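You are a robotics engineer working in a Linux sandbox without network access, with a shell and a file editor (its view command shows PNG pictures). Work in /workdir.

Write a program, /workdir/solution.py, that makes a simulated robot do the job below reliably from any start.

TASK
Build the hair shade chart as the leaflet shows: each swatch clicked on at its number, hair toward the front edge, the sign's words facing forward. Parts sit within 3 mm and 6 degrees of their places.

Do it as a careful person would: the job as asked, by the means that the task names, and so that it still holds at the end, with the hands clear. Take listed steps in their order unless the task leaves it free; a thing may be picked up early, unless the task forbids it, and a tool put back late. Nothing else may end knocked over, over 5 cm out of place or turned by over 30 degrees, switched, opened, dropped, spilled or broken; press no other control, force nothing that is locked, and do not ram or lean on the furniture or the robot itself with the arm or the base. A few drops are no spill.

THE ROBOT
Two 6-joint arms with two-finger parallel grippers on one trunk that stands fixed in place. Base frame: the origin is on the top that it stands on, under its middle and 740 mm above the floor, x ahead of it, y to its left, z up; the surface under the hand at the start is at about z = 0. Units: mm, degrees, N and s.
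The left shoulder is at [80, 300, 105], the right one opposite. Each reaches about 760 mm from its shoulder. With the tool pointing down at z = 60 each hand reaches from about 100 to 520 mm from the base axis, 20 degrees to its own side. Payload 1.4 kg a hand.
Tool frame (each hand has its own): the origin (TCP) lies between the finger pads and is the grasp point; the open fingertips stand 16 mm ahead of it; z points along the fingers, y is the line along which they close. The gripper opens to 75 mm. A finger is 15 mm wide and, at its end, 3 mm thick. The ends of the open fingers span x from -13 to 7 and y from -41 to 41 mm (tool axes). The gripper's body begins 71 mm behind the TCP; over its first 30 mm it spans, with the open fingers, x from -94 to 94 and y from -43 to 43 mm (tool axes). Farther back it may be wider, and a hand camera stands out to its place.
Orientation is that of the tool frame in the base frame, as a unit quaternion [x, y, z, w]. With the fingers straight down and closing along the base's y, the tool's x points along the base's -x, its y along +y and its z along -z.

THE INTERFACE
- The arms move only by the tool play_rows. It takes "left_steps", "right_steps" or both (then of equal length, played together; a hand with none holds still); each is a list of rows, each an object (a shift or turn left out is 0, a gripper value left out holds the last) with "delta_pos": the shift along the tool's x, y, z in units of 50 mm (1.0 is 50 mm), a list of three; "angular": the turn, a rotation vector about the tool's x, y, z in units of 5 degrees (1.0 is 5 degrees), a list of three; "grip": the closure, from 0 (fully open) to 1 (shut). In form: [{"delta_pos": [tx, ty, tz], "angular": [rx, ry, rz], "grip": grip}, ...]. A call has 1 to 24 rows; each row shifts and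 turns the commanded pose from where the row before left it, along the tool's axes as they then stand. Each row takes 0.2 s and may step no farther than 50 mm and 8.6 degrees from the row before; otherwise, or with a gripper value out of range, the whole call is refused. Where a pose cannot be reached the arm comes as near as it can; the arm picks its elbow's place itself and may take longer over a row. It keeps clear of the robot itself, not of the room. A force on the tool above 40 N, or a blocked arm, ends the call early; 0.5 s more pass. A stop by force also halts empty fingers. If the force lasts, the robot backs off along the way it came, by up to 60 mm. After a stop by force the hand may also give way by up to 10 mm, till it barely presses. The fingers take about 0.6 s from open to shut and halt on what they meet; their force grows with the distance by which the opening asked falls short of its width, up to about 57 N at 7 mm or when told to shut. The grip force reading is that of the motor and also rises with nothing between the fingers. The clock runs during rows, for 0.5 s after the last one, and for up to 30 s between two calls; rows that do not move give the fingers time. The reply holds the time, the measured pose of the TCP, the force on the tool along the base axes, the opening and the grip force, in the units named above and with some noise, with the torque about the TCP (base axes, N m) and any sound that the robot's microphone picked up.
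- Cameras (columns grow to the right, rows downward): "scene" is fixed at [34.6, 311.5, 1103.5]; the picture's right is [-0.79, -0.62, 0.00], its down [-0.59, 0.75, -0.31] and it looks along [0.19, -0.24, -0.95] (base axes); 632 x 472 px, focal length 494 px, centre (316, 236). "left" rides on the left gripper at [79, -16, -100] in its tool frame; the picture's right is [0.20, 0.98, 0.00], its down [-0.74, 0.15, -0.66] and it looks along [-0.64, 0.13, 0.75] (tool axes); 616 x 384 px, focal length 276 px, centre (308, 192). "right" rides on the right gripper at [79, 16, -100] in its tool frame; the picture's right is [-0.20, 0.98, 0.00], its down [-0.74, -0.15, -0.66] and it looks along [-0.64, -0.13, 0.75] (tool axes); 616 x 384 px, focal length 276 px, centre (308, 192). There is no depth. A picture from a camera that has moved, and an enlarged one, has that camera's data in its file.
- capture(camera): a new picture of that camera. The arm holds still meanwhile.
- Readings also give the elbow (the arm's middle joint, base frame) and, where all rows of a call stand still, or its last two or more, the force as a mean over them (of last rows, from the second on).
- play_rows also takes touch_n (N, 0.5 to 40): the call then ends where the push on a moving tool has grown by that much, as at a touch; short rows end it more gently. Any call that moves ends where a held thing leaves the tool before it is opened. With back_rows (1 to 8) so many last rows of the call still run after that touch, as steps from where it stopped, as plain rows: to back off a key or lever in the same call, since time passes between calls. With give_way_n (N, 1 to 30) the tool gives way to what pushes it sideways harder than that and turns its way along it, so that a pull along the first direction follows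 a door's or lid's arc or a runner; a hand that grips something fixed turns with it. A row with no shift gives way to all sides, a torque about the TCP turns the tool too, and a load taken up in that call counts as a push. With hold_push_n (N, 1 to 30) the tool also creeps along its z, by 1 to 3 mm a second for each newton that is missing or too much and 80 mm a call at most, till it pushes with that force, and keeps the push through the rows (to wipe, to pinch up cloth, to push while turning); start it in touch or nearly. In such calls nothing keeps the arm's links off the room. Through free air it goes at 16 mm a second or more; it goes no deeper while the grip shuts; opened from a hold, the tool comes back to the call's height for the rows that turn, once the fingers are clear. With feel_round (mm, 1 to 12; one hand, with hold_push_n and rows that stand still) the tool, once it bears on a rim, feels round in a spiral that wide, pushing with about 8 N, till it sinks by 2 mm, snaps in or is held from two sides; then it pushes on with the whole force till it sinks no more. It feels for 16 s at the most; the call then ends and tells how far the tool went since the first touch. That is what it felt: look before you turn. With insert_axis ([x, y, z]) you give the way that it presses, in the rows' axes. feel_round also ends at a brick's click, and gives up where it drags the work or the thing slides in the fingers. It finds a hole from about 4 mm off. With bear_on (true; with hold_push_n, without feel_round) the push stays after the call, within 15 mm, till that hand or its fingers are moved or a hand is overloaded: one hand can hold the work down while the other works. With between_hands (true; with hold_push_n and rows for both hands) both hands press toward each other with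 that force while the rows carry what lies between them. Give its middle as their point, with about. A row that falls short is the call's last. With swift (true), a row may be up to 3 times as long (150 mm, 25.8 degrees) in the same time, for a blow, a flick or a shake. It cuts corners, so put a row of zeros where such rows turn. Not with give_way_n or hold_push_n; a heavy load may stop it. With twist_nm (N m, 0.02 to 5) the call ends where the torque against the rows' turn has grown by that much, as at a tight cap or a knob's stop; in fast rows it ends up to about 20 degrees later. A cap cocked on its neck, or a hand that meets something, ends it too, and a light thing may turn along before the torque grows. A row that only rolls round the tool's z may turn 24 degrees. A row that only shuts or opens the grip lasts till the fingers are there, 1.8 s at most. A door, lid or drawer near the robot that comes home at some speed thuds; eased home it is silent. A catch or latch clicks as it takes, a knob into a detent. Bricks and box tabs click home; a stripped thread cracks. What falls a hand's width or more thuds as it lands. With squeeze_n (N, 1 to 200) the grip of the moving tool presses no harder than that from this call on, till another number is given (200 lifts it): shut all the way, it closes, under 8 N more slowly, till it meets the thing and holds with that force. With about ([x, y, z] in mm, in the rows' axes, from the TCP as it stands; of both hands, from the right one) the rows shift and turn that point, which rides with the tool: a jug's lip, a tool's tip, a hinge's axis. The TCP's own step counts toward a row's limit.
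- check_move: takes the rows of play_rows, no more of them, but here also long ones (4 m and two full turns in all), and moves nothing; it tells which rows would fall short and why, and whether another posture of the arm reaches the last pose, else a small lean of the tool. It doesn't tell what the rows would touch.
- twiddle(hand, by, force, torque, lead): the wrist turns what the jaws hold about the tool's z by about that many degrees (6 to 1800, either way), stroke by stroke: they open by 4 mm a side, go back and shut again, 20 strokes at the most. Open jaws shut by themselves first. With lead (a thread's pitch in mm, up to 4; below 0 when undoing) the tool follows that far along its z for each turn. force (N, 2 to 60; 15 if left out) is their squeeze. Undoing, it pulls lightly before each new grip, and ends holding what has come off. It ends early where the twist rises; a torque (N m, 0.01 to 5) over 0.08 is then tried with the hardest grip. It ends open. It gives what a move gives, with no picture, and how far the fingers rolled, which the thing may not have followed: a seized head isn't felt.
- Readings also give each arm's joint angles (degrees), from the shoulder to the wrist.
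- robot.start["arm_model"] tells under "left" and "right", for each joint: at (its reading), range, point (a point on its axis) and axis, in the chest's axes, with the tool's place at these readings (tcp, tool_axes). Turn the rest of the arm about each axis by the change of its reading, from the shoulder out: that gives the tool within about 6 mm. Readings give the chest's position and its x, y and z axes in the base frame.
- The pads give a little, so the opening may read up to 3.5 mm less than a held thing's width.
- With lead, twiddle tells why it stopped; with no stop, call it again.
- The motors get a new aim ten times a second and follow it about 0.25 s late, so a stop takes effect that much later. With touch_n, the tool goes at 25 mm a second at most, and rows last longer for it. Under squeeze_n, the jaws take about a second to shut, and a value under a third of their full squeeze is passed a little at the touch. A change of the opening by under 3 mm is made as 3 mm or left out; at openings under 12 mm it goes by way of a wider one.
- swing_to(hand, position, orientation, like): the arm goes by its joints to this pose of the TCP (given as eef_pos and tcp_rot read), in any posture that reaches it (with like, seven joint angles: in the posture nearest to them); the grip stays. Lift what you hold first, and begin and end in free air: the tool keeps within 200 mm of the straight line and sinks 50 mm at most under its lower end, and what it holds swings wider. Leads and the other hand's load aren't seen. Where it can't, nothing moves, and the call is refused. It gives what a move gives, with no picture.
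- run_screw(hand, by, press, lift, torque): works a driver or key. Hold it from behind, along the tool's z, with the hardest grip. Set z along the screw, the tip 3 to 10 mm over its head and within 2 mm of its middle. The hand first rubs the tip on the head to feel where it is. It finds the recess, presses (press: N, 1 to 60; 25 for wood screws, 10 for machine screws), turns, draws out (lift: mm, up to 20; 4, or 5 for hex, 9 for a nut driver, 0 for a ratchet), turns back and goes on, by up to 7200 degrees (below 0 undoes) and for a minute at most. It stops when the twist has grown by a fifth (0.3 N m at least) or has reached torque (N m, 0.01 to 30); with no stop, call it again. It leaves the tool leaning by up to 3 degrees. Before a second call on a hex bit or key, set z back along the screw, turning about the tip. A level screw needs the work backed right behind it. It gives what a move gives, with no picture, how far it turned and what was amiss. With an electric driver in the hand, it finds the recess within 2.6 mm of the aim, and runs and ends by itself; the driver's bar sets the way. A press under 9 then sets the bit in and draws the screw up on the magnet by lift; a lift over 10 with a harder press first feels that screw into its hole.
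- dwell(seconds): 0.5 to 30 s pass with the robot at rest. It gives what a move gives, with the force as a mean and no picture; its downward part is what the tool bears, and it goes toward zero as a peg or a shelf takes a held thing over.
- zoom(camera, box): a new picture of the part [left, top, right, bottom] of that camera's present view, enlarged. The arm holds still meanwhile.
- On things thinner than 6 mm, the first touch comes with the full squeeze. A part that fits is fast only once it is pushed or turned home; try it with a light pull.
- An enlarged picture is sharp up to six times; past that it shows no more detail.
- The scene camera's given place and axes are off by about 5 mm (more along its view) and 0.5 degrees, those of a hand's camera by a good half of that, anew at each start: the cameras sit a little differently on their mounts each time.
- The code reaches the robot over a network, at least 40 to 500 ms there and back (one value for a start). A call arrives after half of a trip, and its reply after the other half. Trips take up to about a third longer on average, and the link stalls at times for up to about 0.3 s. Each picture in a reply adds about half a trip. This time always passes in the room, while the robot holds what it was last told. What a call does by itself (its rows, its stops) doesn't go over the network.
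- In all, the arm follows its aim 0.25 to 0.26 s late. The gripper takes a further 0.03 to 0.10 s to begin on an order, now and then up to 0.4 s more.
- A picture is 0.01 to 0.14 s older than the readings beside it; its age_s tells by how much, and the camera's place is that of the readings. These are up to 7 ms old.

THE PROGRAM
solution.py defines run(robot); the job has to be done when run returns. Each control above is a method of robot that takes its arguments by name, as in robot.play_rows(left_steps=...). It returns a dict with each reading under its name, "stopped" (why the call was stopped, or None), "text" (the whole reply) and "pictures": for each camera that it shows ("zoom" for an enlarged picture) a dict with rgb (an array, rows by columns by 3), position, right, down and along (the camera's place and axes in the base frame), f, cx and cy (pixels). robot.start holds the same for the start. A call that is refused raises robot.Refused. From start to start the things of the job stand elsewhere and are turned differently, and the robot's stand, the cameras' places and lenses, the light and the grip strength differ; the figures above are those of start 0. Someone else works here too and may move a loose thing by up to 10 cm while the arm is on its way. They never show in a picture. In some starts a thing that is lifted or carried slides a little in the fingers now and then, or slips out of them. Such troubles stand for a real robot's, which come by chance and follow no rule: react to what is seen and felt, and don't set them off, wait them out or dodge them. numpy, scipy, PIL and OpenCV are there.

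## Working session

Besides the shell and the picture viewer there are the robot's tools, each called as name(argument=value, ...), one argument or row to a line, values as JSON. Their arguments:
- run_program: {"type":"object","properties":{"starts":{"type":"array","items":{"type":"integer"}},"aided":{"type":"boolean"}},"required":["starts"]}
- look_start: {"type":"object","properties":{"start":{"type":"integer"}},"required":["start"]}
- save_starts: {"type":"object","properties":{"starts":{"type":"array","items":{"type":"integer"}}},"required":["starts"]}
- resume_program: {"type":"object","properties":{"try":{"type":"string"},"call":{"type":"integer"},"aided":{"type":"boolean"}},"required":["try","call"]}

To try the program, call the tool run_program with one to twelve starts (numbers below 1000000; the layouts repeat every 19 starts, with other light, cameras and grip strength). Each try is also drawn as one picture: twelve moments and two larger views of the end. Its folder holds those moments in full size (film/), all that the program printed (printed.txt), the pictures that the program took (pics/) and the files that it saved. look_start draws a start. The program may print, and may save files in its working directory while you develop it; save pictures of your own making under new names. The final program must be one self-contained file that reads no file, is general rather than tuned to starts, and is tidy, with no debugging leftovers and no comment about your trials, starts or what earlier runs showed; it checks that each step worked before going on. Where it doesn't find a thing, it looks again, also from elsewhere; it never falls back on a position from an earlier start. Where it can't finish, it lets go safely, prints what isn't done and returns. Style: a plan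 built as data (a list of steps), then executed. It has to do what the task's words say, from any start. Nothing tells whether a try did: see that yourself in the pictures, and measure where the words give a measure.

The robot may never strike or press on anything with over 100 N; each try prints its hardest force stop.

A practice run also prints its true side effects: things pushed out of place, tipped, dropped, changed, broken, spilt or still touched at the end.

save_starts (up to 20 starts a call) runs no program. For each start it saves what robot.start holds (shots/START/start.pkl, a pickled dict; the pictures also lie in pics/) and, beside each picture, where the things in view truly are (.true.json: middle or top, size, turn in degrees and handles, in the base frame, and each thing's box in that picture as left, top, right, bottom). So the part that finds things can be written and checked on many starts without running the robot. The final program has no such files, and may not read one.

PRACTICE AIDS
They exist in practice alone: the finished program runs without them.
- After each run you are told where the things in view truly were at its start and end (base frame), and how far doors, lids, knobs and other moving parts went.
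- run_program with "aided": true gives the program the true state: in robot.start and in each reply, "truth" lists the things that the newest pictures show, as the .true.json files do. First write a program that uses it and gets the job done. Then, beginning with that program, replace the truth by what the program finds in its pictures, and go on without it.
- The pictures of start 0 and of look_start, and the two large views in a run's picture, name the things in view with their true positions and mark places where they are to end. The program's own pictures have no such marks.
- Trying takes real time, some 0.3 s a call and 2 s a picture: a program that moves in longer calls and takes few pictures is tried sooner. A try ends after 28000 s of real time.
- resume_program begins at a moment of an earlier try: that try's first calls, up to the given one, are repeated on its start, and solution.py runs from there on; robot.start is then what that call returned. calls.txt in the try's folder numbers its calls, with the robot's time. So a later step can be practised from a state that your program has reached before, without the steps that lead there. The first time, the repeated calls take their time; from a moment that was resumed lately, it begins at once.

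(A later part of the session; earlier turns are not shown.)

```bash
cd /workdir && cat src/f_arm.py
```

```text
# ---------------------------------------------------------------- the arms

PINCH = np.array([-1, 0, 11])
# A finger's sections from its tip on: z, x from, x to, thickness.
FINGER = np.array([(16, -3, 5, 3), (13, -9, 7.4, 3), (6, -14, 7.4, 3.4), (-4.5, -21, 7, 4), (-11, -26, 7.5, 6.3), (-18, -30, 8, 8.5),
                   (-25, -35, 8.5, 11), (-32, -40, 9, 13), (-42, -47, 10, 16), (-53, -54, 13, 21), (-65, -62, 16, 26)])
BODY = np.vstack([grid(np.linspace(-94, 94, 10), np.linspace(-45, 45, 6), [-71]), grid([-94, -50, 0], [-58, 58], [-71, -100]),
                  grid([60, 85, 108], [-40, -20, 0, 20, 40], [-78, -120]), grid([-85, -5], [-40, 0, 40], [-170, -260])])
REST = np.array([-35, 0, 95, 65, 90, 0.0])
HIDEOUTS = [np.r_[turn, bends] for turn in (-135, -112, -90, -68) for bends in ((35, 45, 80, 90, 0.0), REST[1:])]
STIFFNESS = np.radians([80, 80, 80, 10, 10, 10]) * 1000
SLACK, LAG = np.array([0.3, 0.35, 0.35, 0.5, 0.5, 0.5]), np.array([0.12, 0.33, 0.33, 0.28, 0.25, 0.2])


def finger_points(width):
    return np.vstack([grid(np.linspace(x0, x1, 4), [s * width / 2, s * (width / 2 + thick)], [z])
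                      for s in (-1, 1) for z, x0, x1, thick in FINGER])


def finger_shape(width):
    outline = ([(10.3, 17.1, -45), (7, 4, -4.5), (7.4, 3, 12)], [(5.1, 0, 16), (-2.9, 0, 16)], [(-8.9, 0, 13), (-40, 0, -32)])
    return Shape([], soft=[(0, 1, 0, 1, -301, -300)], step=1.5,
                 lines=[([(x, s * (width / 2 + y), z) for x, y, z in line], (1, 0, 0)) for s in (-1, 1) for line in outline])


class Chain:
    """Kinematics of an arm with six joints: turn, three bends, a sideways bend and roll."""

    def __init__(self, model, chest):
        q, self.limits, P = (np.delete(np.array(model[key], float), 2, 0) for key in ("at", "range", "point"))
        P += chest
        self.side, self.foot = np.sign(model["axis"][0][2]), np.r_[P[0, :2], 0]
        r, _, z = ((P - self.foot) @ Rz(self.side * q[0])).T
        plane = z + 1j * r
        self.shoulder, self.upper, self.fore = plane[1], abs(plane[2] - plane[1]), abs(plane[3] - plane[2])
        self.kink = np.degrees(np.angle(plane[3] - plane[2])) - q[1] - q[2]
        self.wrist = ((plane[4] - plane[3]) / np.exp(1j * np.radians(q[1:4].sum()))).real
        self.tip = np.zeros(3)
        self.tip = app(inv(self.fk(q)), np.add(model["tcp"], chest))

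    def joints(self, q):
        """Shoulder, elbow and the two wrist points."""
        slope = np.radians(np.cumsum(q[..., 1:4], -1) + (0, self.kink, 0))
        links = np.exp(1j * slope) * (self.upper, self.fore, self.wrist)
        plane = self.shoulder + np.cumsum(np.concatenate([0 * links[..., :1], links], -1), -1)
        turn = np.radians(self.side * q[..., :1])
        return self.foot + np.stack([plane.imag * np.cos(turn), plane.imag * np.sin(turn), plane.real], -1)

    def fk(self, q):
        arm = np.stack([self.side * q[..., 0], q[..., 1:4].sum(-1), self.side * (q[..., 4] - 90)], -1)
        roll = Rotation.from_rotvec(self.side * q[..., 5:] * UP, degrees=True)
        T = np.tile(np.eye(4), q.shape[:-1] + (1, 1))
        T[..., :3, :3] = (Rotation.from_euler("ZYX", arm, degrees=True) * roll).as_matrix()
        T[..., :3, 3] = self.joints(q)[..., 3, :] + T[..., :3, :3] @ self.tip
        return T

    def ik(self, T):
        """Joint angles for poses. Out of reach, the elbow comes out straight."""
        R = T[..., :3, :3]
        x, y, z = np.moveaxis(T[..., :3, 3] - R @ self.tip - self.foot, -1, 0)
        turn = np.arctan2(y, x)
        c, s = np.cos(turn)[..., None], np.sin(turn)[..., None]
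        out, across = c * R[..., 0, :] + s * R[..., 1, :], c * R[..., 1, :] - s * R[..., 0, :]
        pitch = np.arctan2(out[..., 2], R[..., 2, 2]) % (2 * np.pi)
        span = z + 1j * np.hypot(x, y) - self.wrist * np.exp(1j * pitch) - self.shoulder
        bend = np.arccos(np.clip((abs(span) ** 2 - self.upper ** 2 - self.fore ** 2) / (2 * self.upper * self.fore), -1, 1))
        lift, elbow = np.angle(span / (self.upper + self.fore * np.exp(1j * bend))), bend - np.radians(self.kink)
        return np.degrees(np.stack([self.side * turn, lift, elbow, pitch - lift - elbow,
                                    np.pi / 2 - self.side * np.arcsin(np.clip(across[..., 2], -1, 1)),
                                    self.side * np.arctan2(across[..., 0], across[..., 1])], -1))

    def room(self, q):
        """Degrees left to the nearest joint limit; a nearly straight elbow counts as one."""
        return np.minimum(np.minimum(q - self.limits[:, 0], self.limits[:, 1] - q).min(-1), (q[..., 2] + self.kink - 10) / 3)

    def jacobian(self, q):
        """The tool's twist, in its own axes, for a degree of each joint."""
        return np.array([to_twist(T) for T in inv(self.fk(q)) @ self.fk(q + 0.01 * np.eye(6))]).T / 0.01


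class Correction:
    """Where the tool truly is for given joint readings, learnt from pictures by a Kalman filter.

    The state holds the stand's offset, each joint's offset and sag, and a smooth remainder at the tool.
    """

    WAVES = 40

    def __init__(self, chain):
        rng = np.random.default_rng(0)
        self.chain, self.phases = chain, rng.uniform(0, 2 * np.pi, self.WAVES)
        self.waves = rng.normal(size=(self.WAVES, 6)) / (25, 30, 50, 40, 40, 70)
        sigma = np.r_[10, 10, 2, 0.3, 0.3, 0.6, np.tile([1.8, 0.4, 0.4, 0.4, 0.4], 6), 1, 1, 1, 0.3, 0.3, 0.3,
                      np.tile([1.5, 1.5, 1, 0.3, 0.3, 0.3], self.WAVES) * np.sqrt(2 / self.WAVES)]
        self.x, self.P = np.zeros(len(sigma)), np.diag(sigma ** 2)

    def terms(self, q):
        loads = np.r_[1, np.sin(np.radians(np.r_[np.cumsum(q[1:4]), q[4] - 90]))]
        return loads, np.r_[1, np.cos(self.waves @ q + self.phases)]

    def errors(self, q):
        loads, waves = self.terms(q)
        return from_twist(self.x[:6]), self.x[6:36].reshape(6, 5) @ loads, from_twist(waves @ self.x[36:].reshape(-1, 6))

    def tool(self, q):
        stand, offsets, rest = self.errors(q)
        return stand @ self.chain.fk(q + offsets) @ rest

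    def readings(self, T, near):
        """The joint readings that go with true poses, taking the errors as they are near some readings."""
        stand, offsets, rest = self.errors(near)
        return self.chain.ik(inv(stand) @ T @ inv(rest)) - offsets

    def slopes(self, q):
        T, (loads, waves) = self.tool(q), self.terms(q)
        stand = np.array([to_twist(inv(T) @ from_twist(d) @ T) for d in 0.01 * np.eye(6)]).T / 0.01
        return np.c_[stand, np.kron(self.chain.jacobian(q + self.errors(q)[1]), loads), np.kron(waves, np.eye(6))]

    def doubt(self, q):
        H = self.slopes(q)
        return H @ self.P @ H.T

    def learn(self, q, T, cov):
        before, noise = self.x, 4 * cov + np.diag([0.4, 0.4, 0.4, 0.12, 0.12, 0.12]) ** 2
        for _ in range(2):
            H = self.slopes(q)
            gain = self.P @ H.T @ inv(H @ self.P @ H.T + noise)
            self.x = before + gain @ (to_twist(inv(self.tool(q)) @ T) + H @ (self.x - before))
        self.P = self.P - gain @ H @ self.P


class Setback(Exception):
    """A move did not do what it should."""


class Link:
    """The robot, with its latest readings and how often it was stopped. Clicks are put down to the part being worked on."""

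    def __init__(self, robot):
        self.robot, self.state, self.stops, self.work = robot, robot.start, 0, None

    def call(self, name, **arguments):
        try:
            reply = getattr(self.robot, name)(**arguments)
        except self.robot.Refused as refusal:
            raise Setback(f"{name} was refused: {refusal}") from refusal
        called(name, arguments, reply)  #D
        if "left_eef_pos" in reply:
            self.state = reply
        snapped, popped = (str(reply.get("heard")).rfind(sound) for sound in ("snap", "pop"))
        if self.work and snapped != popped:
            self.work.clicked = snapped > popped
        if reply.get("stopped") or "out of reach" in reply["text"]:
            self.stops += 1
            raise Setback(reply.get("stopped") or "the arm fell short")
        return reply

    def view(self, camera, zoom=1):
        """A camera's view, put together from enlarged pictures wherever it shows the table."""
        whole = self.call("capture", camera=camera)["pictures"][camera]
        view = View(whole)
        if zoom == 1:
            return view
        tile, uv = view.size / zoom, np.clip(view.project(grid(*np.linspace(*TABLE, 20).T, [0, 80])), 1, view.size - 1)
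        cells = np.unique((uv - uv.min(0)) // (tile - 3), axis=0)
        boxes = [np.r_[start, start + tile].tolist() for start in np.minimum(uv.min(0) + cells * (tile - 3), view.size - tile)]
        return View(stitch(whole, [self.call("zoom", camera=camera, box=box)["pictures"]["zoom"] for box in boxes], zoom))


class Arm:
    """One arm. Joint angles are always as read; poses of the tool are always true ones."""

    def __init__(self, link, hand):
        self.link, self.hand = link, hand
        self.chain = Chain(link.state["arm_model"][hand], link.state["chest position"])
        self.correction, self.fix = Correction(self.chain), np.eye(4)
        self.aim, self.droop, self.anchored = self.q, np.zeros(6), None
        self.held = self.hold = self.first_hold = self.taken_at = None
        view = View(link.state["pictures"][hand])
        view.T = inv(self.read_pose) @ view.T
        fingers = fit([view], [(finger_shape(self.width), np.eye(4))], shift(*view.T[:3, 3]), (2.5, 2.5, 2.5, 0.15, 0.15, 0.15))
        self.mount = inv(fingers.move) @ view.T if fingers.score > 0.5 else view.T

    def reading(self, name):
        return np.array(self.link.state[f"{self.hand}_{name}"], float)

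    @property
    def read_pose(self):
        return pose(Rotation.from_quat(self.reading("tcp_rot")).as_matrix(), self.reading("eef_pos"))

    @property
    def q(self):
        return self.chain.ik(self.read_pose)

    @property
    def width(self):
        return float(self.reading("gripper_width"))

    @property
    def tool(self):
        return self.correction.tool(self.q) @ self.fix

    def angles(self, T):
        q = self.q
        for _ in range(3):
            q = self.correction.readings(T @ inv(self.fix), q)
        return q

    def misses(self, points, T):
        """How far some points of the held part are from where they would be at a pose."""
        return app(self.tool @ self.hold, points) - app(T, points)

    def push(self, force, at):
        """How far the joints' aims must lead for a force at a point."""
        T = self.tool
        wrench = np.r_[force @ T[:3, :3], np.degrees(1) ** -1 * np.cross(at - T[:3, 3], force) @ T[:3, :3]]
        return np.degrees(self.chain.jacobian(self.q).T @ wrench) / STIFFNESS

    def anchor(self):
        """Rows are steps from the commanded pose, which a stop shifts and which slowly drifts. This sets it to a known one again."""
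        adrift = gap(self.chain.fk(self.aim), self.read_pose)[0] > 15 or np.abs(self.droop).max() > 1.3
        if adrift or self.anchored != self.link.stops:
            q = self.q
            self.link.call("swing_to", hand=self.hand, position=list(self.reading("eef_pos")),
                           orientation=list(self.reading("tcp_rot")), like=list(self.reading("joint angles")))
            self.aim, self.droop, self.anchored = q, np.zeros(6), self.link.stops

    def play(self, path, width=None):
        """Plays one row for each set of joint angles."""
        limits = self.chain.limits + (0.5, -0.5)
        limits[2, 0] = 5 - self.chain.kink
        aims = [self.aim]
        for q in np.clip(np.array(path) + self.droop, *limits.T):
            distance, angle = gap(self.chain.fk(aims[-1]), self.chain.fk(q))
            aims += list(np.linspace(aims[-1], q, int(max(distance / 48, angle / 8.3)) + 2)[1:])
        poses = self.chain.fk(np.array(aims))
        rows = [{"delta_pos": list(x[:3] / 50), "angular": list(x[3:] / 5)} for x in map(to_twist, inv(poses[:-1]) @ poses[1:])]
        if width is not None:
            rows[0]["grip"] = float(np.clip(1 - width / 75, 0, 1))
        for first in range(0, len(rows), 24):
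            self.link.call("play_rows", **{self.hand + "_steps": rows[first:first + 24]})
        self.aim = aims[-1]

    def paced(self, corners, speed):
        """Rows through some sets of joint angles, at a share of the top speed, with a soft start and end."""
        corners = [self.aim - self.droop] + list(corners)
        fine = np.vstack([np.linspace(a, b, 20) for a, b in zip(corners, corners[1:])])
        poses = self.chain.fk(fine)
        steps = inv(poses[:-1]) @ poses[1:]
        turns = np.degrees(Rotation.from_matrix(steps[:, :3, :3]).magnitude())
        effort = np.r_[0, np.cumsum(np.maximum(norm(steps[:, :3, 3]) / 47, turns / 8.1) + 1e-6)] / speed
        count = np.arange(int(effort[-1] + 2.7))
        marks = np.cumsum(np.minimum(1, 0.37 * (1 + np.minimum(count, count[::-1]))))
        return np.array([np.interp(marks / marks[-1] * effort[-1], effort, joint) for joint in fine.T]).T

    def shaken(self, q):
        """Rows that sway round some joint angles less and less, which leaves no joint stuck by friction."""
        return q + np.outer([1, -0.8, 0.62, -0.48, 0.36, -0.26, 0.17, -0.09, 0], 1.7 * SLACK * (1, 1, -1, 1, 1, 1))

    def straight(self, poses, speed):
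        """Rows along straight lines through some poses, each joint's aim leading by what its friction takes."""
        poses = [self.correction.tool(self.aim - self.droop) @ self.fix, *poses]
        path = self.paced([self.angles(between(A, B, s)) for A, B in zip(poses, poses[1:]) for s in (1 / 3, 2 / 3, 1)], speed)
        trends = itertools.accumulate(np.diff([self.q, *path], axis=0), lambda trend, step: np.clip(trend + step / 0.4, -1, 1),
                                      initial=np.zeros(6))
        return path + LAG * np.array(list(trends))[1:]

    def glide(self, T, speed=0.25, width=None):
        self.play(self.straight([T], speed), width)

    def settle(self, *poses, width=None):
        """Brings the tool to a pose nearby, by way of others, as closely as its friction allows."""
        q = self.angles(poses[-1])
        if self.chain.room(q) < 0:
            raise Setback("it is out of reach")
        path = self.straight(poses, 0.22)[:-1] if gap(self.tool, poses[-1])[0] > 5 else []
        self.play([*path, *self.shaken(q)], width)
        note("   settle", to_twist(inv(poses[-1]) @ self.tool), q - self.q, self.droop)  #D
        distance, miss = gap(self.tool, poses[-1])[0], q - self.q
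        if distance > 9:
            self.anchored = None
            raise Setback("the hand is held up")
        if distance < 4.5 or self.tool[2, 3] < poses[-1][2, 3] - distance / 2:
            self.droop = self.droop + 0.8 * miss - 0.45 * np.clip(miss, -0.25, 0.25)
        self.anchor()

    def grip(self, width):
        self.play([self.aim - self.droop] * 2, width)

    def mask(self, view, q):
        """Masks the arm, at some joint angles, in another camera's view."""
        joints = np.vstack([self.chain.foot, self.chain.joints(q)])
        for a, b in zip(joints, joints[1:]):
            view.cover(np.vstack([end + grid(*[[-38, 38]] * 3) @ Rz(self.chain.side * q[0]).T for end in (a, b)]))
        for piece in BODY, *np.split(finger_points(self.width), 2):
            view.cover(app(self.correction.tool(q), piece))

    def view(self, zoom=1):
        """A picture of the hand's camera with the gripper masked."""
        view, T = self.link.view(self.hand, zoom), self.tool
        view.T = T @ self.mount
        for finger in np.split(finger_points(self.width), 2):
            view.cover(app(T, finger[finger[:, 2] > -5]), 3 * zoom)
            view.cover(app(T, finger[finger[:, 2] < -4]), 4 * zoom)
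        view.cover(app(T, grid([-94, 5], [-60, 60], [-66, -80])), 5 * zoom)
        return view
```

```bash
cd /workdir && cat src/g_plan.py src/h_eyes.py
```

```text
# ---------------------------------------------------------------- what is where, and how to move it

ROBOT = Shape([], soft=[block(0, 0, 116, 116, 0, 70), block(0, 0, 80, 80, 0, 1000)]
              + [block(60, y, *size) for y in (-300, 300) for size in ((96, 50, 0, 150), (76, 76, 0, 150), (50, 96, 0, 150), (80, 210, 0, 20))])
HOLDER = Shape([], soft=[block(0, y, 30, 16, 0, 14) for y in (-70, 70)])
GRIPPER = Shape([], soft=[(-27, 8, -25, 25, -11, 16), (-62, 16, -45, 45, -71, -11), (-96, 110, -60, 60, -260, -71)])
HOVER, STAND_OFF = 30, 70


class World:
    def __init__(self, parts):
        self.base, self.leaflet, self.trays = Base("base"), Leaflet("leaflet"), [Tray("left tray"), Tray("right tray")]
        self.parts, self.things = parts, [self.base, *self.trays, self.leaflet, *parts]
        self.holder = []

    def shapes(self, things=None, without=None):
        return [(t.shape, t.T) for t in (self.things if things is None else things) if t.T is not None and t is not without]

    def loose(self):
        return [part for part in self.parts if not part.seated]

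    def doubtful(self):
        return [thing for thing in self.trays + self.loose() if thing.evidence < 0]

    def chart(self):
        return [self.base] + [part for part in self.parts if part.seated]

    def untangle(self):
        """Of two parts that seem to take up the same room, dismisses the less certain."""
        for weak, strong in itertools.combinations(sorted(self.loose(), key=lambda part: part.evidence), 2):
            if len(self.shapes([weak, strong])) == 2 and max(weak.share_within(strong), strong.share_within(weak)) > 0.15:
                weak.dismiss()

    def floor(self):
        return Relief(self.shapes(self.trays + self.chart()) + self.holder * bool(self.parts[-1].blunders))

    def relief(self, *without):
        return Relief(self.shapes([thing for thing in self.things if thing not in without]) + [(ROBOT, np.eye(4))] + self.holder)

    def seat(self, thing):
        return self.base.T @ thing.seat

    def in_place(self, thing):
        return thing.T is not None and (np.abs(to_twist(inv(self.seat(thing)) @ thing.T)) < (5.5, 5.5, 4, 7, 7, 7)).all()

    def way_in(self, thing):
        """The poses that a part passes on its way to its seat, from where it first hovers."""
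        poses = self.base.T @ np.concatenate([[thing.entry.start]] + [leg for leg, _ in thing.entry.legs])
        return [shift(-1 - thing.entry.in_front, 0, 10) @ poses[0], *poses]


class Grips:
    """Ways to hold a thing: the tool's poses in its frame, the widths between the fingers and what each costs."""

    def __init__(self, thing, skew):
        rows, askew = [], turned_about(PINCH, Rx(skew)) @ shift(z=-0.16 * abs(skew))
        for (point, axis, width, cost), sign, angle in itertools.product(thing.pinches, (1, -1), np.arange(0, 360, thing.grip_step)):
            y = sign * np.eye(3)[axis]
            z = rotv(y * np.radians(angle)) @ np.eye(3)[axis - 1]
            R = np.c_[np.cross(y, z), y, z]
            rows.append((pose(R, point - R @ PINCH) @ askew, width, cost + (skew / 9) ** 2))
        self.poses, self.widths, self.costs = map(np.array, zip(*rows))

    def rate(self, arm, T, others, relief):
        """What it costs an arm to hold the thing at a pose, and to reach some others, in each way; infinite where it can't."""
        cost = np.full(len(self.poses), np.inf)
        tools = T @ self.poses
        ok = np.flatnonzero((tools[:, 2, 2] < -0.3) & (np.abs(tools[:, 2, 1]) < 0.6))
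        near = np.clip(arm.chain.ik(pose(Ry(-15) @ DOWN, T[:3, 3])), *arm.chain.limits.T)
        q = arm.correction.readings(np.array([T, *others])[:, None] @ self.poses[ok], near)
        room, bend = arm.chain.room(q).min(0), q[..., 2].min(0) + arm.chain.kink
        strain = 0.08 * np.maximum(0, 8 - room) + np.maximum(0, 3 - bend / 12) ** 2
        ok, q, strain = ok[room > 2], q[0, room > 2], strain[room > 2]
        if not len(ok):
            return cost
        tools = tools[ok]
        fingers = finger_points(2) + np.multiply.outer(self.widths[ok] / 2, np.sign(finger_points(2)) * (0, 1, 0))
        fingers[:, 1::2, 1] += 3.5 * np.sign(fingers[:, 1::2, 1])
        fingers, body = app(tools, fingers), app(tools, BODY)
        tight, close, wide = (relief.clearance(fingers, margin) for margin in (1, 4, 10))
        shanks = fingers[:, finger_points(2)[:, 2] < -15]
        brushing = sum(fee * (relief.clearance(shanks, margin) < 3) for margin, fee in ((4, 1.5), (10, 1.5), (15, 0.6)))
        barely, above = (relief.clearance(body, margin) for margin in (1, 10))
        lever = norm((arm.chain.joints(q)[:, 2] - app(tools, PINCH[None])[:, 0])[:, :2])
        level_gaze = np.maximum(0, (tools @ arm.mount)[:, 2, 2] + 0.35)
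        value = (self.costs[ok] + 1.5 * level_gaze + strain + (lever / 190) ** 2 + 0.02 * np.maximum(0, q[:, 0] - 70)
                 + 0.25 * (close < 0) + 0.1 * (wide < 0) + brushing + 0.02 * np.clip(20 - above, 0, 20) + 4 * (above < 7))
        cost[ok] = np.where((tight > 0) & (barely > 4), value, np.inf)
        return cost


# Taking a thing with one arm and grip, and setting it down at a target, which is its seat if the move is final.
# If the target is in the air, the other hand then takes over with a move of its own.
Move = collections.namedtuple("Move", "cost thing arm grip width target final then", defaults=[None])


class Handling:
    """What it costs to take a thing, and to hold it elsewhere, with each arm and grip."""

    def __init__(self, world, arms, thing, ignoring=()):
        self.arms, self.thing, self.relief = arms, thing, world.relief(thing, *ignoring)
        self.skewed, self.seat = [Grips(thing, skew) for skew in thing.skews], world.seat(thing)
        corners = app(thing.T, thing.shape.corners)
        unsunk = shift(z=max(0, self.relief.under(corners).min() - corners[:, 2].min())) @ thing.T
        takings = np.array([self.rate(unsunk, skew=k) for k in range(len(self.skewed))])
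        self.taking, self.best_skew = takings.min(0), takings.argmin(0)
        self.seating = self.rate(self.seat, world.way_in(thing))
        self.hindrance = min(self.taking.min(), 10) + min(self.seating.min(), 10)
        for blunder in thing.blunders:
            alike = (self.skewed[0].poses[:, :3, :3] * blunder.grip[:3, :3]).sum((1, 2)) > 2.95
            self.taking += np.concatenate([(arm is blunder.arm) * (0.2 + 0.5 * alike) for arm in arms])

    def rate(self, T, others=None, skew=0):
        return np.concatenate([self.skewed[skew].rate(arm, T, others or [shift(z=HOVER) @ T], self.relief) for arm in self.arms])

    def resting(self, places):
        return np.array([self.rate(T) for T in places]).reshape(len(places), len(self.taking))

    def cheapest(self, targets, costs):
        """The best move, if there is any, to one of some targets, given what each arm and grip cost from there on."""
        costs = self.taking + costs
        if not np.isfinite(costs).any():
            return None
        row, column = np.unravel_index(costs.argmin(), costs.shape)
        grips = self.skewed[self.best_skew[column]]
        hand, k = divmod(column, len(grips.poses))
        return Move(costs.min(), self.thing, self.arms[hand], grips.poses[k], grips.widths[k], targets[row], targets[row] is self.seat)


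def headroom(thing, T, tool):
    """How far a tool at a thing must rise for its fingers to pass over it."""
    return max(HOVER, app(T, thing.shape.corners)[:, 2].max() - app(tool, PINCH)[2] + 16)


def resting_places(thing, rests, relief, middle):
    """Free, level poses, well within the table's ends, at which a thing can be set down to be taken anew, with their costs."""
    spots = grid(np.arange(110, 520, 12), np.arange(-520, 620, 12))
    level = relief.under(spots)
    anchors = np.r_[grid([130, 330], [-440, -170, 330, 480]), [(140, -40), (140, 70), (230, -140), (330, -300), thing.T[:2, 3]]]
    places, fees = [], []
    for stance, yaw in itertools.product(rests, range(0, 360, 20)):
        T = pose(Rz(yaw) @ stance)
        T[:3, 3] = -np.r_[app(T, thing.middle)[:2], app(T, thing.shape.corners)[:, 2].min()]
        size = thing.shape.hi - thing.shape.lo
        foot = app(T, grid(*(np.linspace(lo, lo + s, int(s / 16) + 2) for lo, s in zip(thing.shape.lo, size))))
        foot = spots[:, None] + foot[foot[:, 2] < 0.1, :2]
        free = ((relief.under(foot) == level[:, None]) & (relief.under(foot, 10) == level[:, None])).all(1) & (level < 8)
        free &= (np.abs(foot[..., 1] - middle[1]) < 510).all(1)
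        roomy = (relief.under(foot, 18) == level[:, None]).all(1)
        if free.any():
            for k in np.unique((norm(spots - anchors[:, None]) + 1e6 * ~free + 40 * ~roomy).argmin(1)):
                places.append(shift(*spots[k], level[k]) @ T)
                fees.append(thing.rest_fee + 0.1 * ~roomy[k] + 0.1 * (level[k] == 0) + norm(spots[k] - thing.T[:2, 3]) / 3000)
    return places, np.reshape(fees, (-1, 1))


def passing_move(ways):
    """A move that holds a thing out for the other hand, which comes from the side and takes it as its seat asks."""
    grips, moves = ways.skewed[0], []
    for (taker, seating), rank in itertools.product(zip(ways.arms, np.split(ways.seating, 2)), range(0, 32, 4)):
        k, side = seating.argsort()[rank], taker.chain.side
        then = Move(seating[k], ways.thing, taker, grips.poses[k], grips.widths[k], ways.seat, True)
        tools = [pose(Rz(side * yaw) @ Ry(pitch) @ Rz(roll), (300, side * y, 150))
                 for y, yaw, pitch, roll in itertools.product((0, 60), (45, 65, 85), (110, 125), (90, -90))]
        places = [tool @ inv(then.grip) for tool in tools if taker.chain.room(taker.angles(tool @ shift(z=-STAND_OFF))) > 6]
        apart = np.array([GRIPPER.distance(P).min() for P in app(inv(then.grip) @ grips.poses, np.vstack([finger_points(75), BODY]))])
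        crowding = np.concatenate([np.where((apart > 18) & (arm is not taker), 20 / np.maximum(apart, 1), np.inf) for arm in ways.arms])
        move = ways.cheapest(places, ways.resting(places) + crowding + then.cost)
        moves += [move._replace(then=then)] if move else []
    return min(moves, key=lambda move: move.cost, default=None)


def onward_move(world, arms, thing):
    """The first move of the cheapest way to a thing's seat, by way of resting places if need be."""
    ways = Handling(world, arms, thing)
    best = ways.cheapest([ways.seat], ways.seating[None])
    for rests, patience in (thing.rests[:1], 0.2), (thing.rests, 1.8):
        if best and best.cost < ways.taking.min() + thing.rest_fee + patience:
            break
        places, fees = resting_places(thing, rests, ways.relief, world.base.T[:3, 3])
        there, from_grip = ways.resting(places), ways.seating
        for _ in range(4):
            from_place = fees + (there + from_grip).min(1, keepdims=True)
            from_grip = np.minimum(from_grip, (there + from_place).min(0, initial=np.inf))
        best = ways.cheapest([ways.seat, *places], np.vstack([ways.seating, there + from_place]))
    return best or passing_move(ways)


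def clearing_move(world, arms, thing):
    """If loose parts are much in a thing's way, a move that sets aside the one that is most to blame."""
    def spot(part):
        return app(part.T, part.middle)

    def hindrance(ignoring):
        return Handling(world, arms, thing, ignoring).hindrance

    loose = [part for part in world.loose() if part.T is not None]
    near = [part for part in loose if part.small and part is not thing and not world.in_place(part)
            and norm(spot(part) - [spot(thing), world.seat(thing)[:3, 3]]).min() < 140]
    if not near or hindrance([]) < hindrance(near) + 1.3:
        return None
    for part in sorted(near, key=lambda part: hindrance([part]) - hindrance([other for other in near if other is not part]))[:2]:
        ways = Handling(world, arms, part)
        places, fees = resting_places(part, part.rests[:2], ways.relief, world.base.T[:3, 3])
        others = np.array([spot(other) for other in loose + [thing] * 2 if other is not part])
        crowding = [[2 * np.maximum(0, 1 - norm(others - app(T, part.middle)) / 150).sum()] for T in places]
        move = ways.cheapest(places, ways.resting(places) + fees + np.reshape(crowding, fees.shape))
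        if move and ways.taking.min() < hindrance([]) - hindrance(near) + 0.5:
            return move
    return None


def route(arm, goal, relief, width):
    """Joint angles to pass through, so that the hand and its load stay above everything on the way."""
    points = np.vstack([finger_points(arm.width), finger_points(width), BODY])
    if arm.held:
        points = np.vstack([points] + [app(arm.hold, coat(box, 0, 14)[:, :3]) for box in arm.held.shape.boxes])
    ends, options = np.array([arm.aim - arm.droop, goal]), []
    stand, offsets, rest = arm.correction.errors(goal)
    for tuck, rise in [*itertools.product([0], (0, 2.5, 5, 8, 12, 17)), *itertools.product((0.4, 1), (5, 15, 25))]:
        corners = ends + tuck * (REST - ends) * (0, 1, 1, 1, 1, 0) - rise * np.eye(6)[1]
        free = relief.clearance(app(stand @ arm.chain.fk(np.linspace(*corners, 40) + offsets) @ rest, points), 10)
        options.append((min((free - 13 * np.minimum(1, 0.3 + 3 * np.sin(np.linspace(0, np.pi, 40)))).min(), 0) - 0.3 * len(options), corners))
    return [*max(options, key=lambda option: option[0])[1], goal]


# ---------------------------------------------------------------- looking


def around(point, radius):
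    return np.clip(point[:2] + radius * np.array([[-1], [1]]), *TABLE)


class Eyes:
    """Keeps the world up to date from the scene camera and the hands' cameras."""

    def __init__(self, link, arms, world):
        self.link, self.arms, self.world = link, arms, world
        self.levelling, self.scene = None, None

    def scene_view(self):
        """An enlarged picture of the table from the scene camera, with the arms masked."""
        view = self.link.view("scene", zoom=3)
        if self.levelling is not None:
            view.T = self.levelling @ view.T
        for arm in self.arms:
            arm.mask(view, arm.q)
        return view.around(grid(*TABLE.T, [0, 80]))

    def find(self, view, thing, area):
        """Looks for a better sighting of something that stands on the bare table."""
        seen = search(view, thing, area, Relief([]), self.world.shapes(self.world.parts), keep=15)
        note("  find", thing.name, seen.T[:3, 3], round(yaw_of(seen.T)), round(tilt_of(seen.T)), np.array([seen.paint, seen.edges, seen.shown, seen.evidence]))  #D
        if seen.evidence > thing.evidence:
            thing.seen_at(seen)

    def find_base(self, view, area):
        base = self.world.base
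        base.evidence = UNSEEN
        self.find(view, base, area)
        if base.evidence == UNSEEN:
            raise Setback("the base is not to be seen")

    def find_doubtful(self, view, area):
        """Looks for all that is in doubt: the trays first, since the parts lie on them."""
        world = self.world
        for tray, side in zip(world.trays, (330, -330)):
            place = app(world.base.T, (0, side, 0))
            if tray.evidence < 0 and area[0, 1] < place[1] < area[1, 1]:
                self.find(view, tray, around(place, 200))
        self.hunt(view, [part for part in world.parts if part in world.doubtful()], area)

    def hunt(self, view, parts, area):
        """Looks for better sightings of some parts. Each is masked for the rest of the search: the best first, the plain posts last."""
        world, floor, sightings = self.world, self.world.floor(), dict.fromkeys(parts)
        known = [part for part in world.parts if part not in parts and part.evidence >= 0]
        misleading = (Swatch, Post) if all(isinstance(part, (Post, Sign)) for part in parts) else (Swatch, Post, Sign, Leaflet)
        view = view.without(world.shapes([thing for thing in [world.leaflet, *known] if isinstance(thing, misleading)]))
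        while sightings:
            sightings = {part: seen or search(view, part, area, floor, world.shapes(known)) for part, seen in sightings.items()}
            part = max(sightings, key=lambda part: (not isinstance(part, Post), sightings[part].evidence))
            seen = sightings.pop(part)
            note("  hunt", part.name, seen.T[:3, 3], round(yaw_of(seen.T)), round(tilt_of(seen.T)), np.array([seen.paint, seen.edges, seen.marks, seen.evidence]))  #D
            if seen.evidence > part.evidence:
                part.clues = []
                part.seen_at(seen)
            if seen.evidence >= 0 and isinstance(part, misleading):
                view = view.without(world.shapes([part]))
                for other, rival in sightings.items():
                    if not view.shows(view.project(app(rival.T, other.shape.boxes.mean(2)))).all():
                        sightings[other] = None if gap(rival.T, seen.T)[0] < 100 else rival
        world.untangle()

    def review(self, view):
        """Refits the trays and loose parts of which a hand has a good view, and dismisses those that it doesn't show."""
        world = self.world
        for thing in world.trays + world.loose():
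            if thing.T is None or unit(view.T[:3, 3] - thing.T[:3, 3])[2] < 0.7 or view.shows(view.project(thing.core())).mean() < 0.6:
                continue
            standing = [part for part in world.parts if not isinstance(part, Strip) or thing in world.trays]
            seen = Sighting(view, thing, thing.T, (2, 2, 0, 0, 0, 1.5), world.shapes(standing, thing))
            note("  review", thing.name, seen.fit.twist, np.array([seen.paint, seen.edges, seen.marks, seen.shown]), thing.T[:3, 3])  #D
            if seen.score < thing.disproof and seen.shown > 0.35:
                thing.dismiss()
            elif seen.evidence > thing.evidence:
                thing.seen_at(seen)

    def confirm(self, view, thing):
        """Whether the scene camera shows a thing, or shows it as well as before. A loose thing's pose follows if it has crept."""
        seen = Sighting(view, thing, thing.T, (2, 2, 0, 0, 0, 1.5), self.world.shapes(self.world.parts, thing))
        note("  confirm", thing.name, seen.fit.twist, np.array([seen.paint, seen.edges, seen.marks]))  #D
        (T, score), thing.glimpse = thing.glimpse, (thing.T, seen.score)
        there = seen.score > (thing.proof_seated if thing.seated else thing.proof - 0.15)
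        if there and not thing.seated and max(gap(seen.T, thing.T)) > 2.5:
            thing.T = seen.T
        return there or max(gap(T, thing.T)) < 5 and seen.score > score - 0.2

    def check_chart(self, view):
        """Follows the base if it has moved, and takes back the seats of parts that aren't seen in them."""
        world, base = self.world, self.world.base
        found = fit([view], world.shapes(world.chart()), base.T, (3, 3, 0, 0, 0, 1))
        note("  chart", found.twist, round(found.score, 2), found.count)  #D
        if found.score > 0.4:
            base.T = found.move @ base.T
        else:
            self.find_base(view, around(base.T[:3, 3], 130))
        for part in world.chart()[1:]:
            part.T = world.seat(part)
        for part in world.chart()[1:]:
            part.seated = self.confirm(view, part)

    def hideout(self, arm):
        """The joint angles at which an arm hides least of the table from the scene camera."""
        def hidden(q):
            view = View(self.link.robot.start["pictures"]["scene"])
            arm.mask(view, q)
            crowded = norm(arm.chain.fk(q)[:3, 3] - view.T[:3, 3]) < 300
            return np.round(crowded - view.shows(view.project(grid(*np.linspace((170, -450), (550, 530), 25).T, [0]))).mean(), 2)

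        return min(HIDEOUTS, key=hidden)

    def level(self, view):
        """Finds the base, and corrects the scene camera's height and tilt by its known size."""
        base, eye = self.world.base, shift(*view.T[:3, 3])
        self.find_base(view, TABLE)
        error = fit([view], [(base.shape, base.T)], eye, (40, 40, 4, 0.12, 0.12, 2), tries=0).twist * (0, 0, 1, 1, 1, 0)
        note("  level", error)  #D
        self.levelling = eye @ inv(eye @ from_twist(error))
        view.T = self.levelling @ view.T
        self.find_base(view, around(base.T[:3, 3], 130))
        self.find(view, self.world.leaflet, around(app(base.T, (265, 0, 0)), (40, 160)))

    def survey(self):
        """Finds everything from the scene camera."""
        world, view = self.world, self.scene_view()
        (self.level if self.levelling is None else self.check_chart)(view)
        for thing in world.trays + [part for part in world.loose() if not world.in_place(part)]:
            if thing.T is not None and not self.confirm(view, thing):
                thing.evidence = min(thing.evidence, -0.05)
        self.find_doubtful(view, TABLE)
        self.scene = view.around(grid(*TABLE.T, [0]))
        snap("survey", self.scene, world.shapes())  #D

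    def roughly_align(self, view, tool, doubt):
        """The tool's pose at which its camera's picture agrees best with the scene camera's."""
        rng = np.random.default_rng(0)
        uv = rng.uniform(20, view.size - 20, (1500, 2))
        P = view.onto(uv[view.shows(uv)], 10)
        P = P[app(inv(view.T), P)[:, 2] > 0]
        P[:, 2] = self.world.relief().under(P)
        P = P[(P[:, 2] < 30) & ((P[:, :2] > TABLE[0]) & (P[:, :2] < TABLE[1])).all(1) & self.scene.shows(self.scene.project(P))]
        root = np.linalg.cholesky(doubt)

        def misses(x, known, seen):
            uv = view.project(app(tool @ inv(from_twist(root @ x)) @ inv(tool), P))
            seen = view.colours(uv, seen)
            return np.r_[((seen - seen.mean(0)) / seen.std() - (known - known.mean(0)) / known.std()).ravel(), x]

        def slopes(x, *pair):
            return np.array([misses(x + d, *pair) - misses(x - d, *pair) for d in 0.03 * np.eye(6)]).T / 0.06

        seeds = [np.zeros(6), *rng.normal(size=(300, 6))]
        for blur in (8, 4, 2):
            known, seen = (cv2.GaussianBlur(v.soft, (0, 0), blur * v.f / np.median(norm(P - v.T[:3, 3]))) for v in (self.scene, view))
            pair = self.scene.colours(self.scene.project(P), known), seen
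            seeds = sorted(seeds, key=lambda x: np.abs(misses(x, *pair)).sum())[:blur // 2]
            seeds = [least_squares(misses, x, slopes, args=pair, loss="cauchy", f_scale=0.4, max_nfev=15).x for x in seeds]
        note("  rough", root @ seeds[0])  #D
        return tool @ from_twist(root @ seeds[0])

    def look(self, arm, at_chart=False):
        """Takes a picture with a hand's camera, and learns from known things in it where the hand truly is."""
        arm.fix = np.eye(4)
        view, tool, doubt = arm.view(), arm.tool, arm.correction.doubt(arm.q)
        for other in self.arms:
            if other.held and other is not arm:
                other.mask(view, other.q)
        sigma = np.sqrt(np.diag(doubt)) + (0.8, 0.8, 0.8, 0.2, 0.2, 0.2)
        rough = norm(sigma[:3]) > 9 or norm(sigma[3:]) > 2.5
        if rough:
            tool = self.roughly_align(view, tool, doubt)
            view.T, sigma = tool @ arm.mount, np.minimum(sigma, (3, 3, 3, 0.8, 0.8, 0.8))
        behind = view.without([(arm.held.shape, tool @ arm.hold)] if arm.held else [], 3)
        landmarks = self.world.chart() if at_chart else self.world.things
        others = self.world.shapes([part for part in self.world.parts if part not in landmarks], arm.held)
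        for widen in (1, 2.5):
            found = fit([behind], self.world.shapes(landmarks, arm.held), tool, widen * sigma, others, int(600 * widen ** 2), 3)
            note("  look", arm.hand, at_chart, found.twist, "sigma", widen * sigma, round(found.score, 2), found.count)  #D
            view.placed = found.score > (0.45 if rough else 0.3) + 1 / np.sqrt(found.count + 1)
            if view.placed:
                tool = inv(found.move) @ tool
                arm.correction.learn(arm.q, tool, found.cov)
                arm.fix = inv(arm.correction.tool(arm.q)) @ tool
                break
        view.T = arm.tool @ arm.mount
        return view

    def examine(self, view, thing):
        """Refines a loose thing's pose from a hand's view, or finds it nearby. It may prove to be another of its kind."""
        world, floor, believed = self.world, self.world.floor(), thing.T
        record("lying", self, view, thing)  #D
        outline = app(believed, thing.shape.corners)
        sink, lean = (0.8, 1) if np.ptp(np.r_[floor.under(outline), floor.under(outline, 4)]) < 1 else (2.5, 3)
        sigma, others = np.array([2.5, 2.5, sink, lean, lean, 2.5]), world.shapes([world.base] + world.parts, thing)
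        thing.evidence = UNSEEN
        for widen, sharp in ((1, 0.56), (2.2, 0.7)):
            seen = Sighting(view, thing, believed, widen * sigma, others, tries=int(1000 * widen))
            note("  lying", thing.name, seen.fit.twist, np.array([seen.paint, seen.edges, seen.marks]))  #D
            if seen.edges + 0.25 * seen.evidence > sharp:
                kin = [part for part in world.loose() if type(part) is type(thing)]
                likest = max(kin, key=lambda part: sum(seen.looks_like(part)) + 0.15 * (part is thing))
                likest.seen_at(seen)
                likest.evidence = 0
                break
        else:
            thing.dismiss()
        snap("lying", view, world.shapes(without=thing), [(thing.shape, seen.T)])  #D
        if thing.small and (thing.evidence < 0 or gap(believed, seen.T)[0] > 5):
            self.hunt(view, [thing], around(believed[:3, 3], 130))
        if thing.evidence == UNSEEN:
            thing.lose()
        if thing.evidence < 0:
            raise Setback("it is not where it seemed to be")

    def in_hand(self, view, arm):
        """Refines how the held thing sits between the fingers, where it may have slid."""
        thing, tool = arm.held, arm.tool
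        record("held", self, view, thing, arm)  #D
        T, axes = tool @ arm.first_hold, tool @ shift(*PINCH)
        seen = Sighting(view, thing, T, (1.5, 0.5, 1, 0.4, 1, 0.4), axes=axes)
        note("  in hand", thing.name, seen.fit.twist, np.array([seen.paint, seen.edges, seen.marks]))  #D
        if seen.edges < 0.62:
            slid = Sighting(view, thing, T, (5, 0.5, 5, 0.5, 12, 0.5), axes=axes, tries=1500)
            note("  slid?", thing.name, slid.fit.twist, np.array([slid.paint, slid.edges, slid.marks]))  #D
            if slid.score > seen.score + (0.15 if thing.small else 0.09):
                seen, arm.first_hold = slid, inv(tool) @ slid.T
                note("  SLID")  #D
        snap("held", view, self.world.shapes(without=thing), [(thing.shape, seen.T)])  #D
        if seen.edges < 0.35:
            raise Setback("it is not seen between the fingers")
        arm.hold = inv(tool) @ seen.T
        spy(arm, "held")  #D
```

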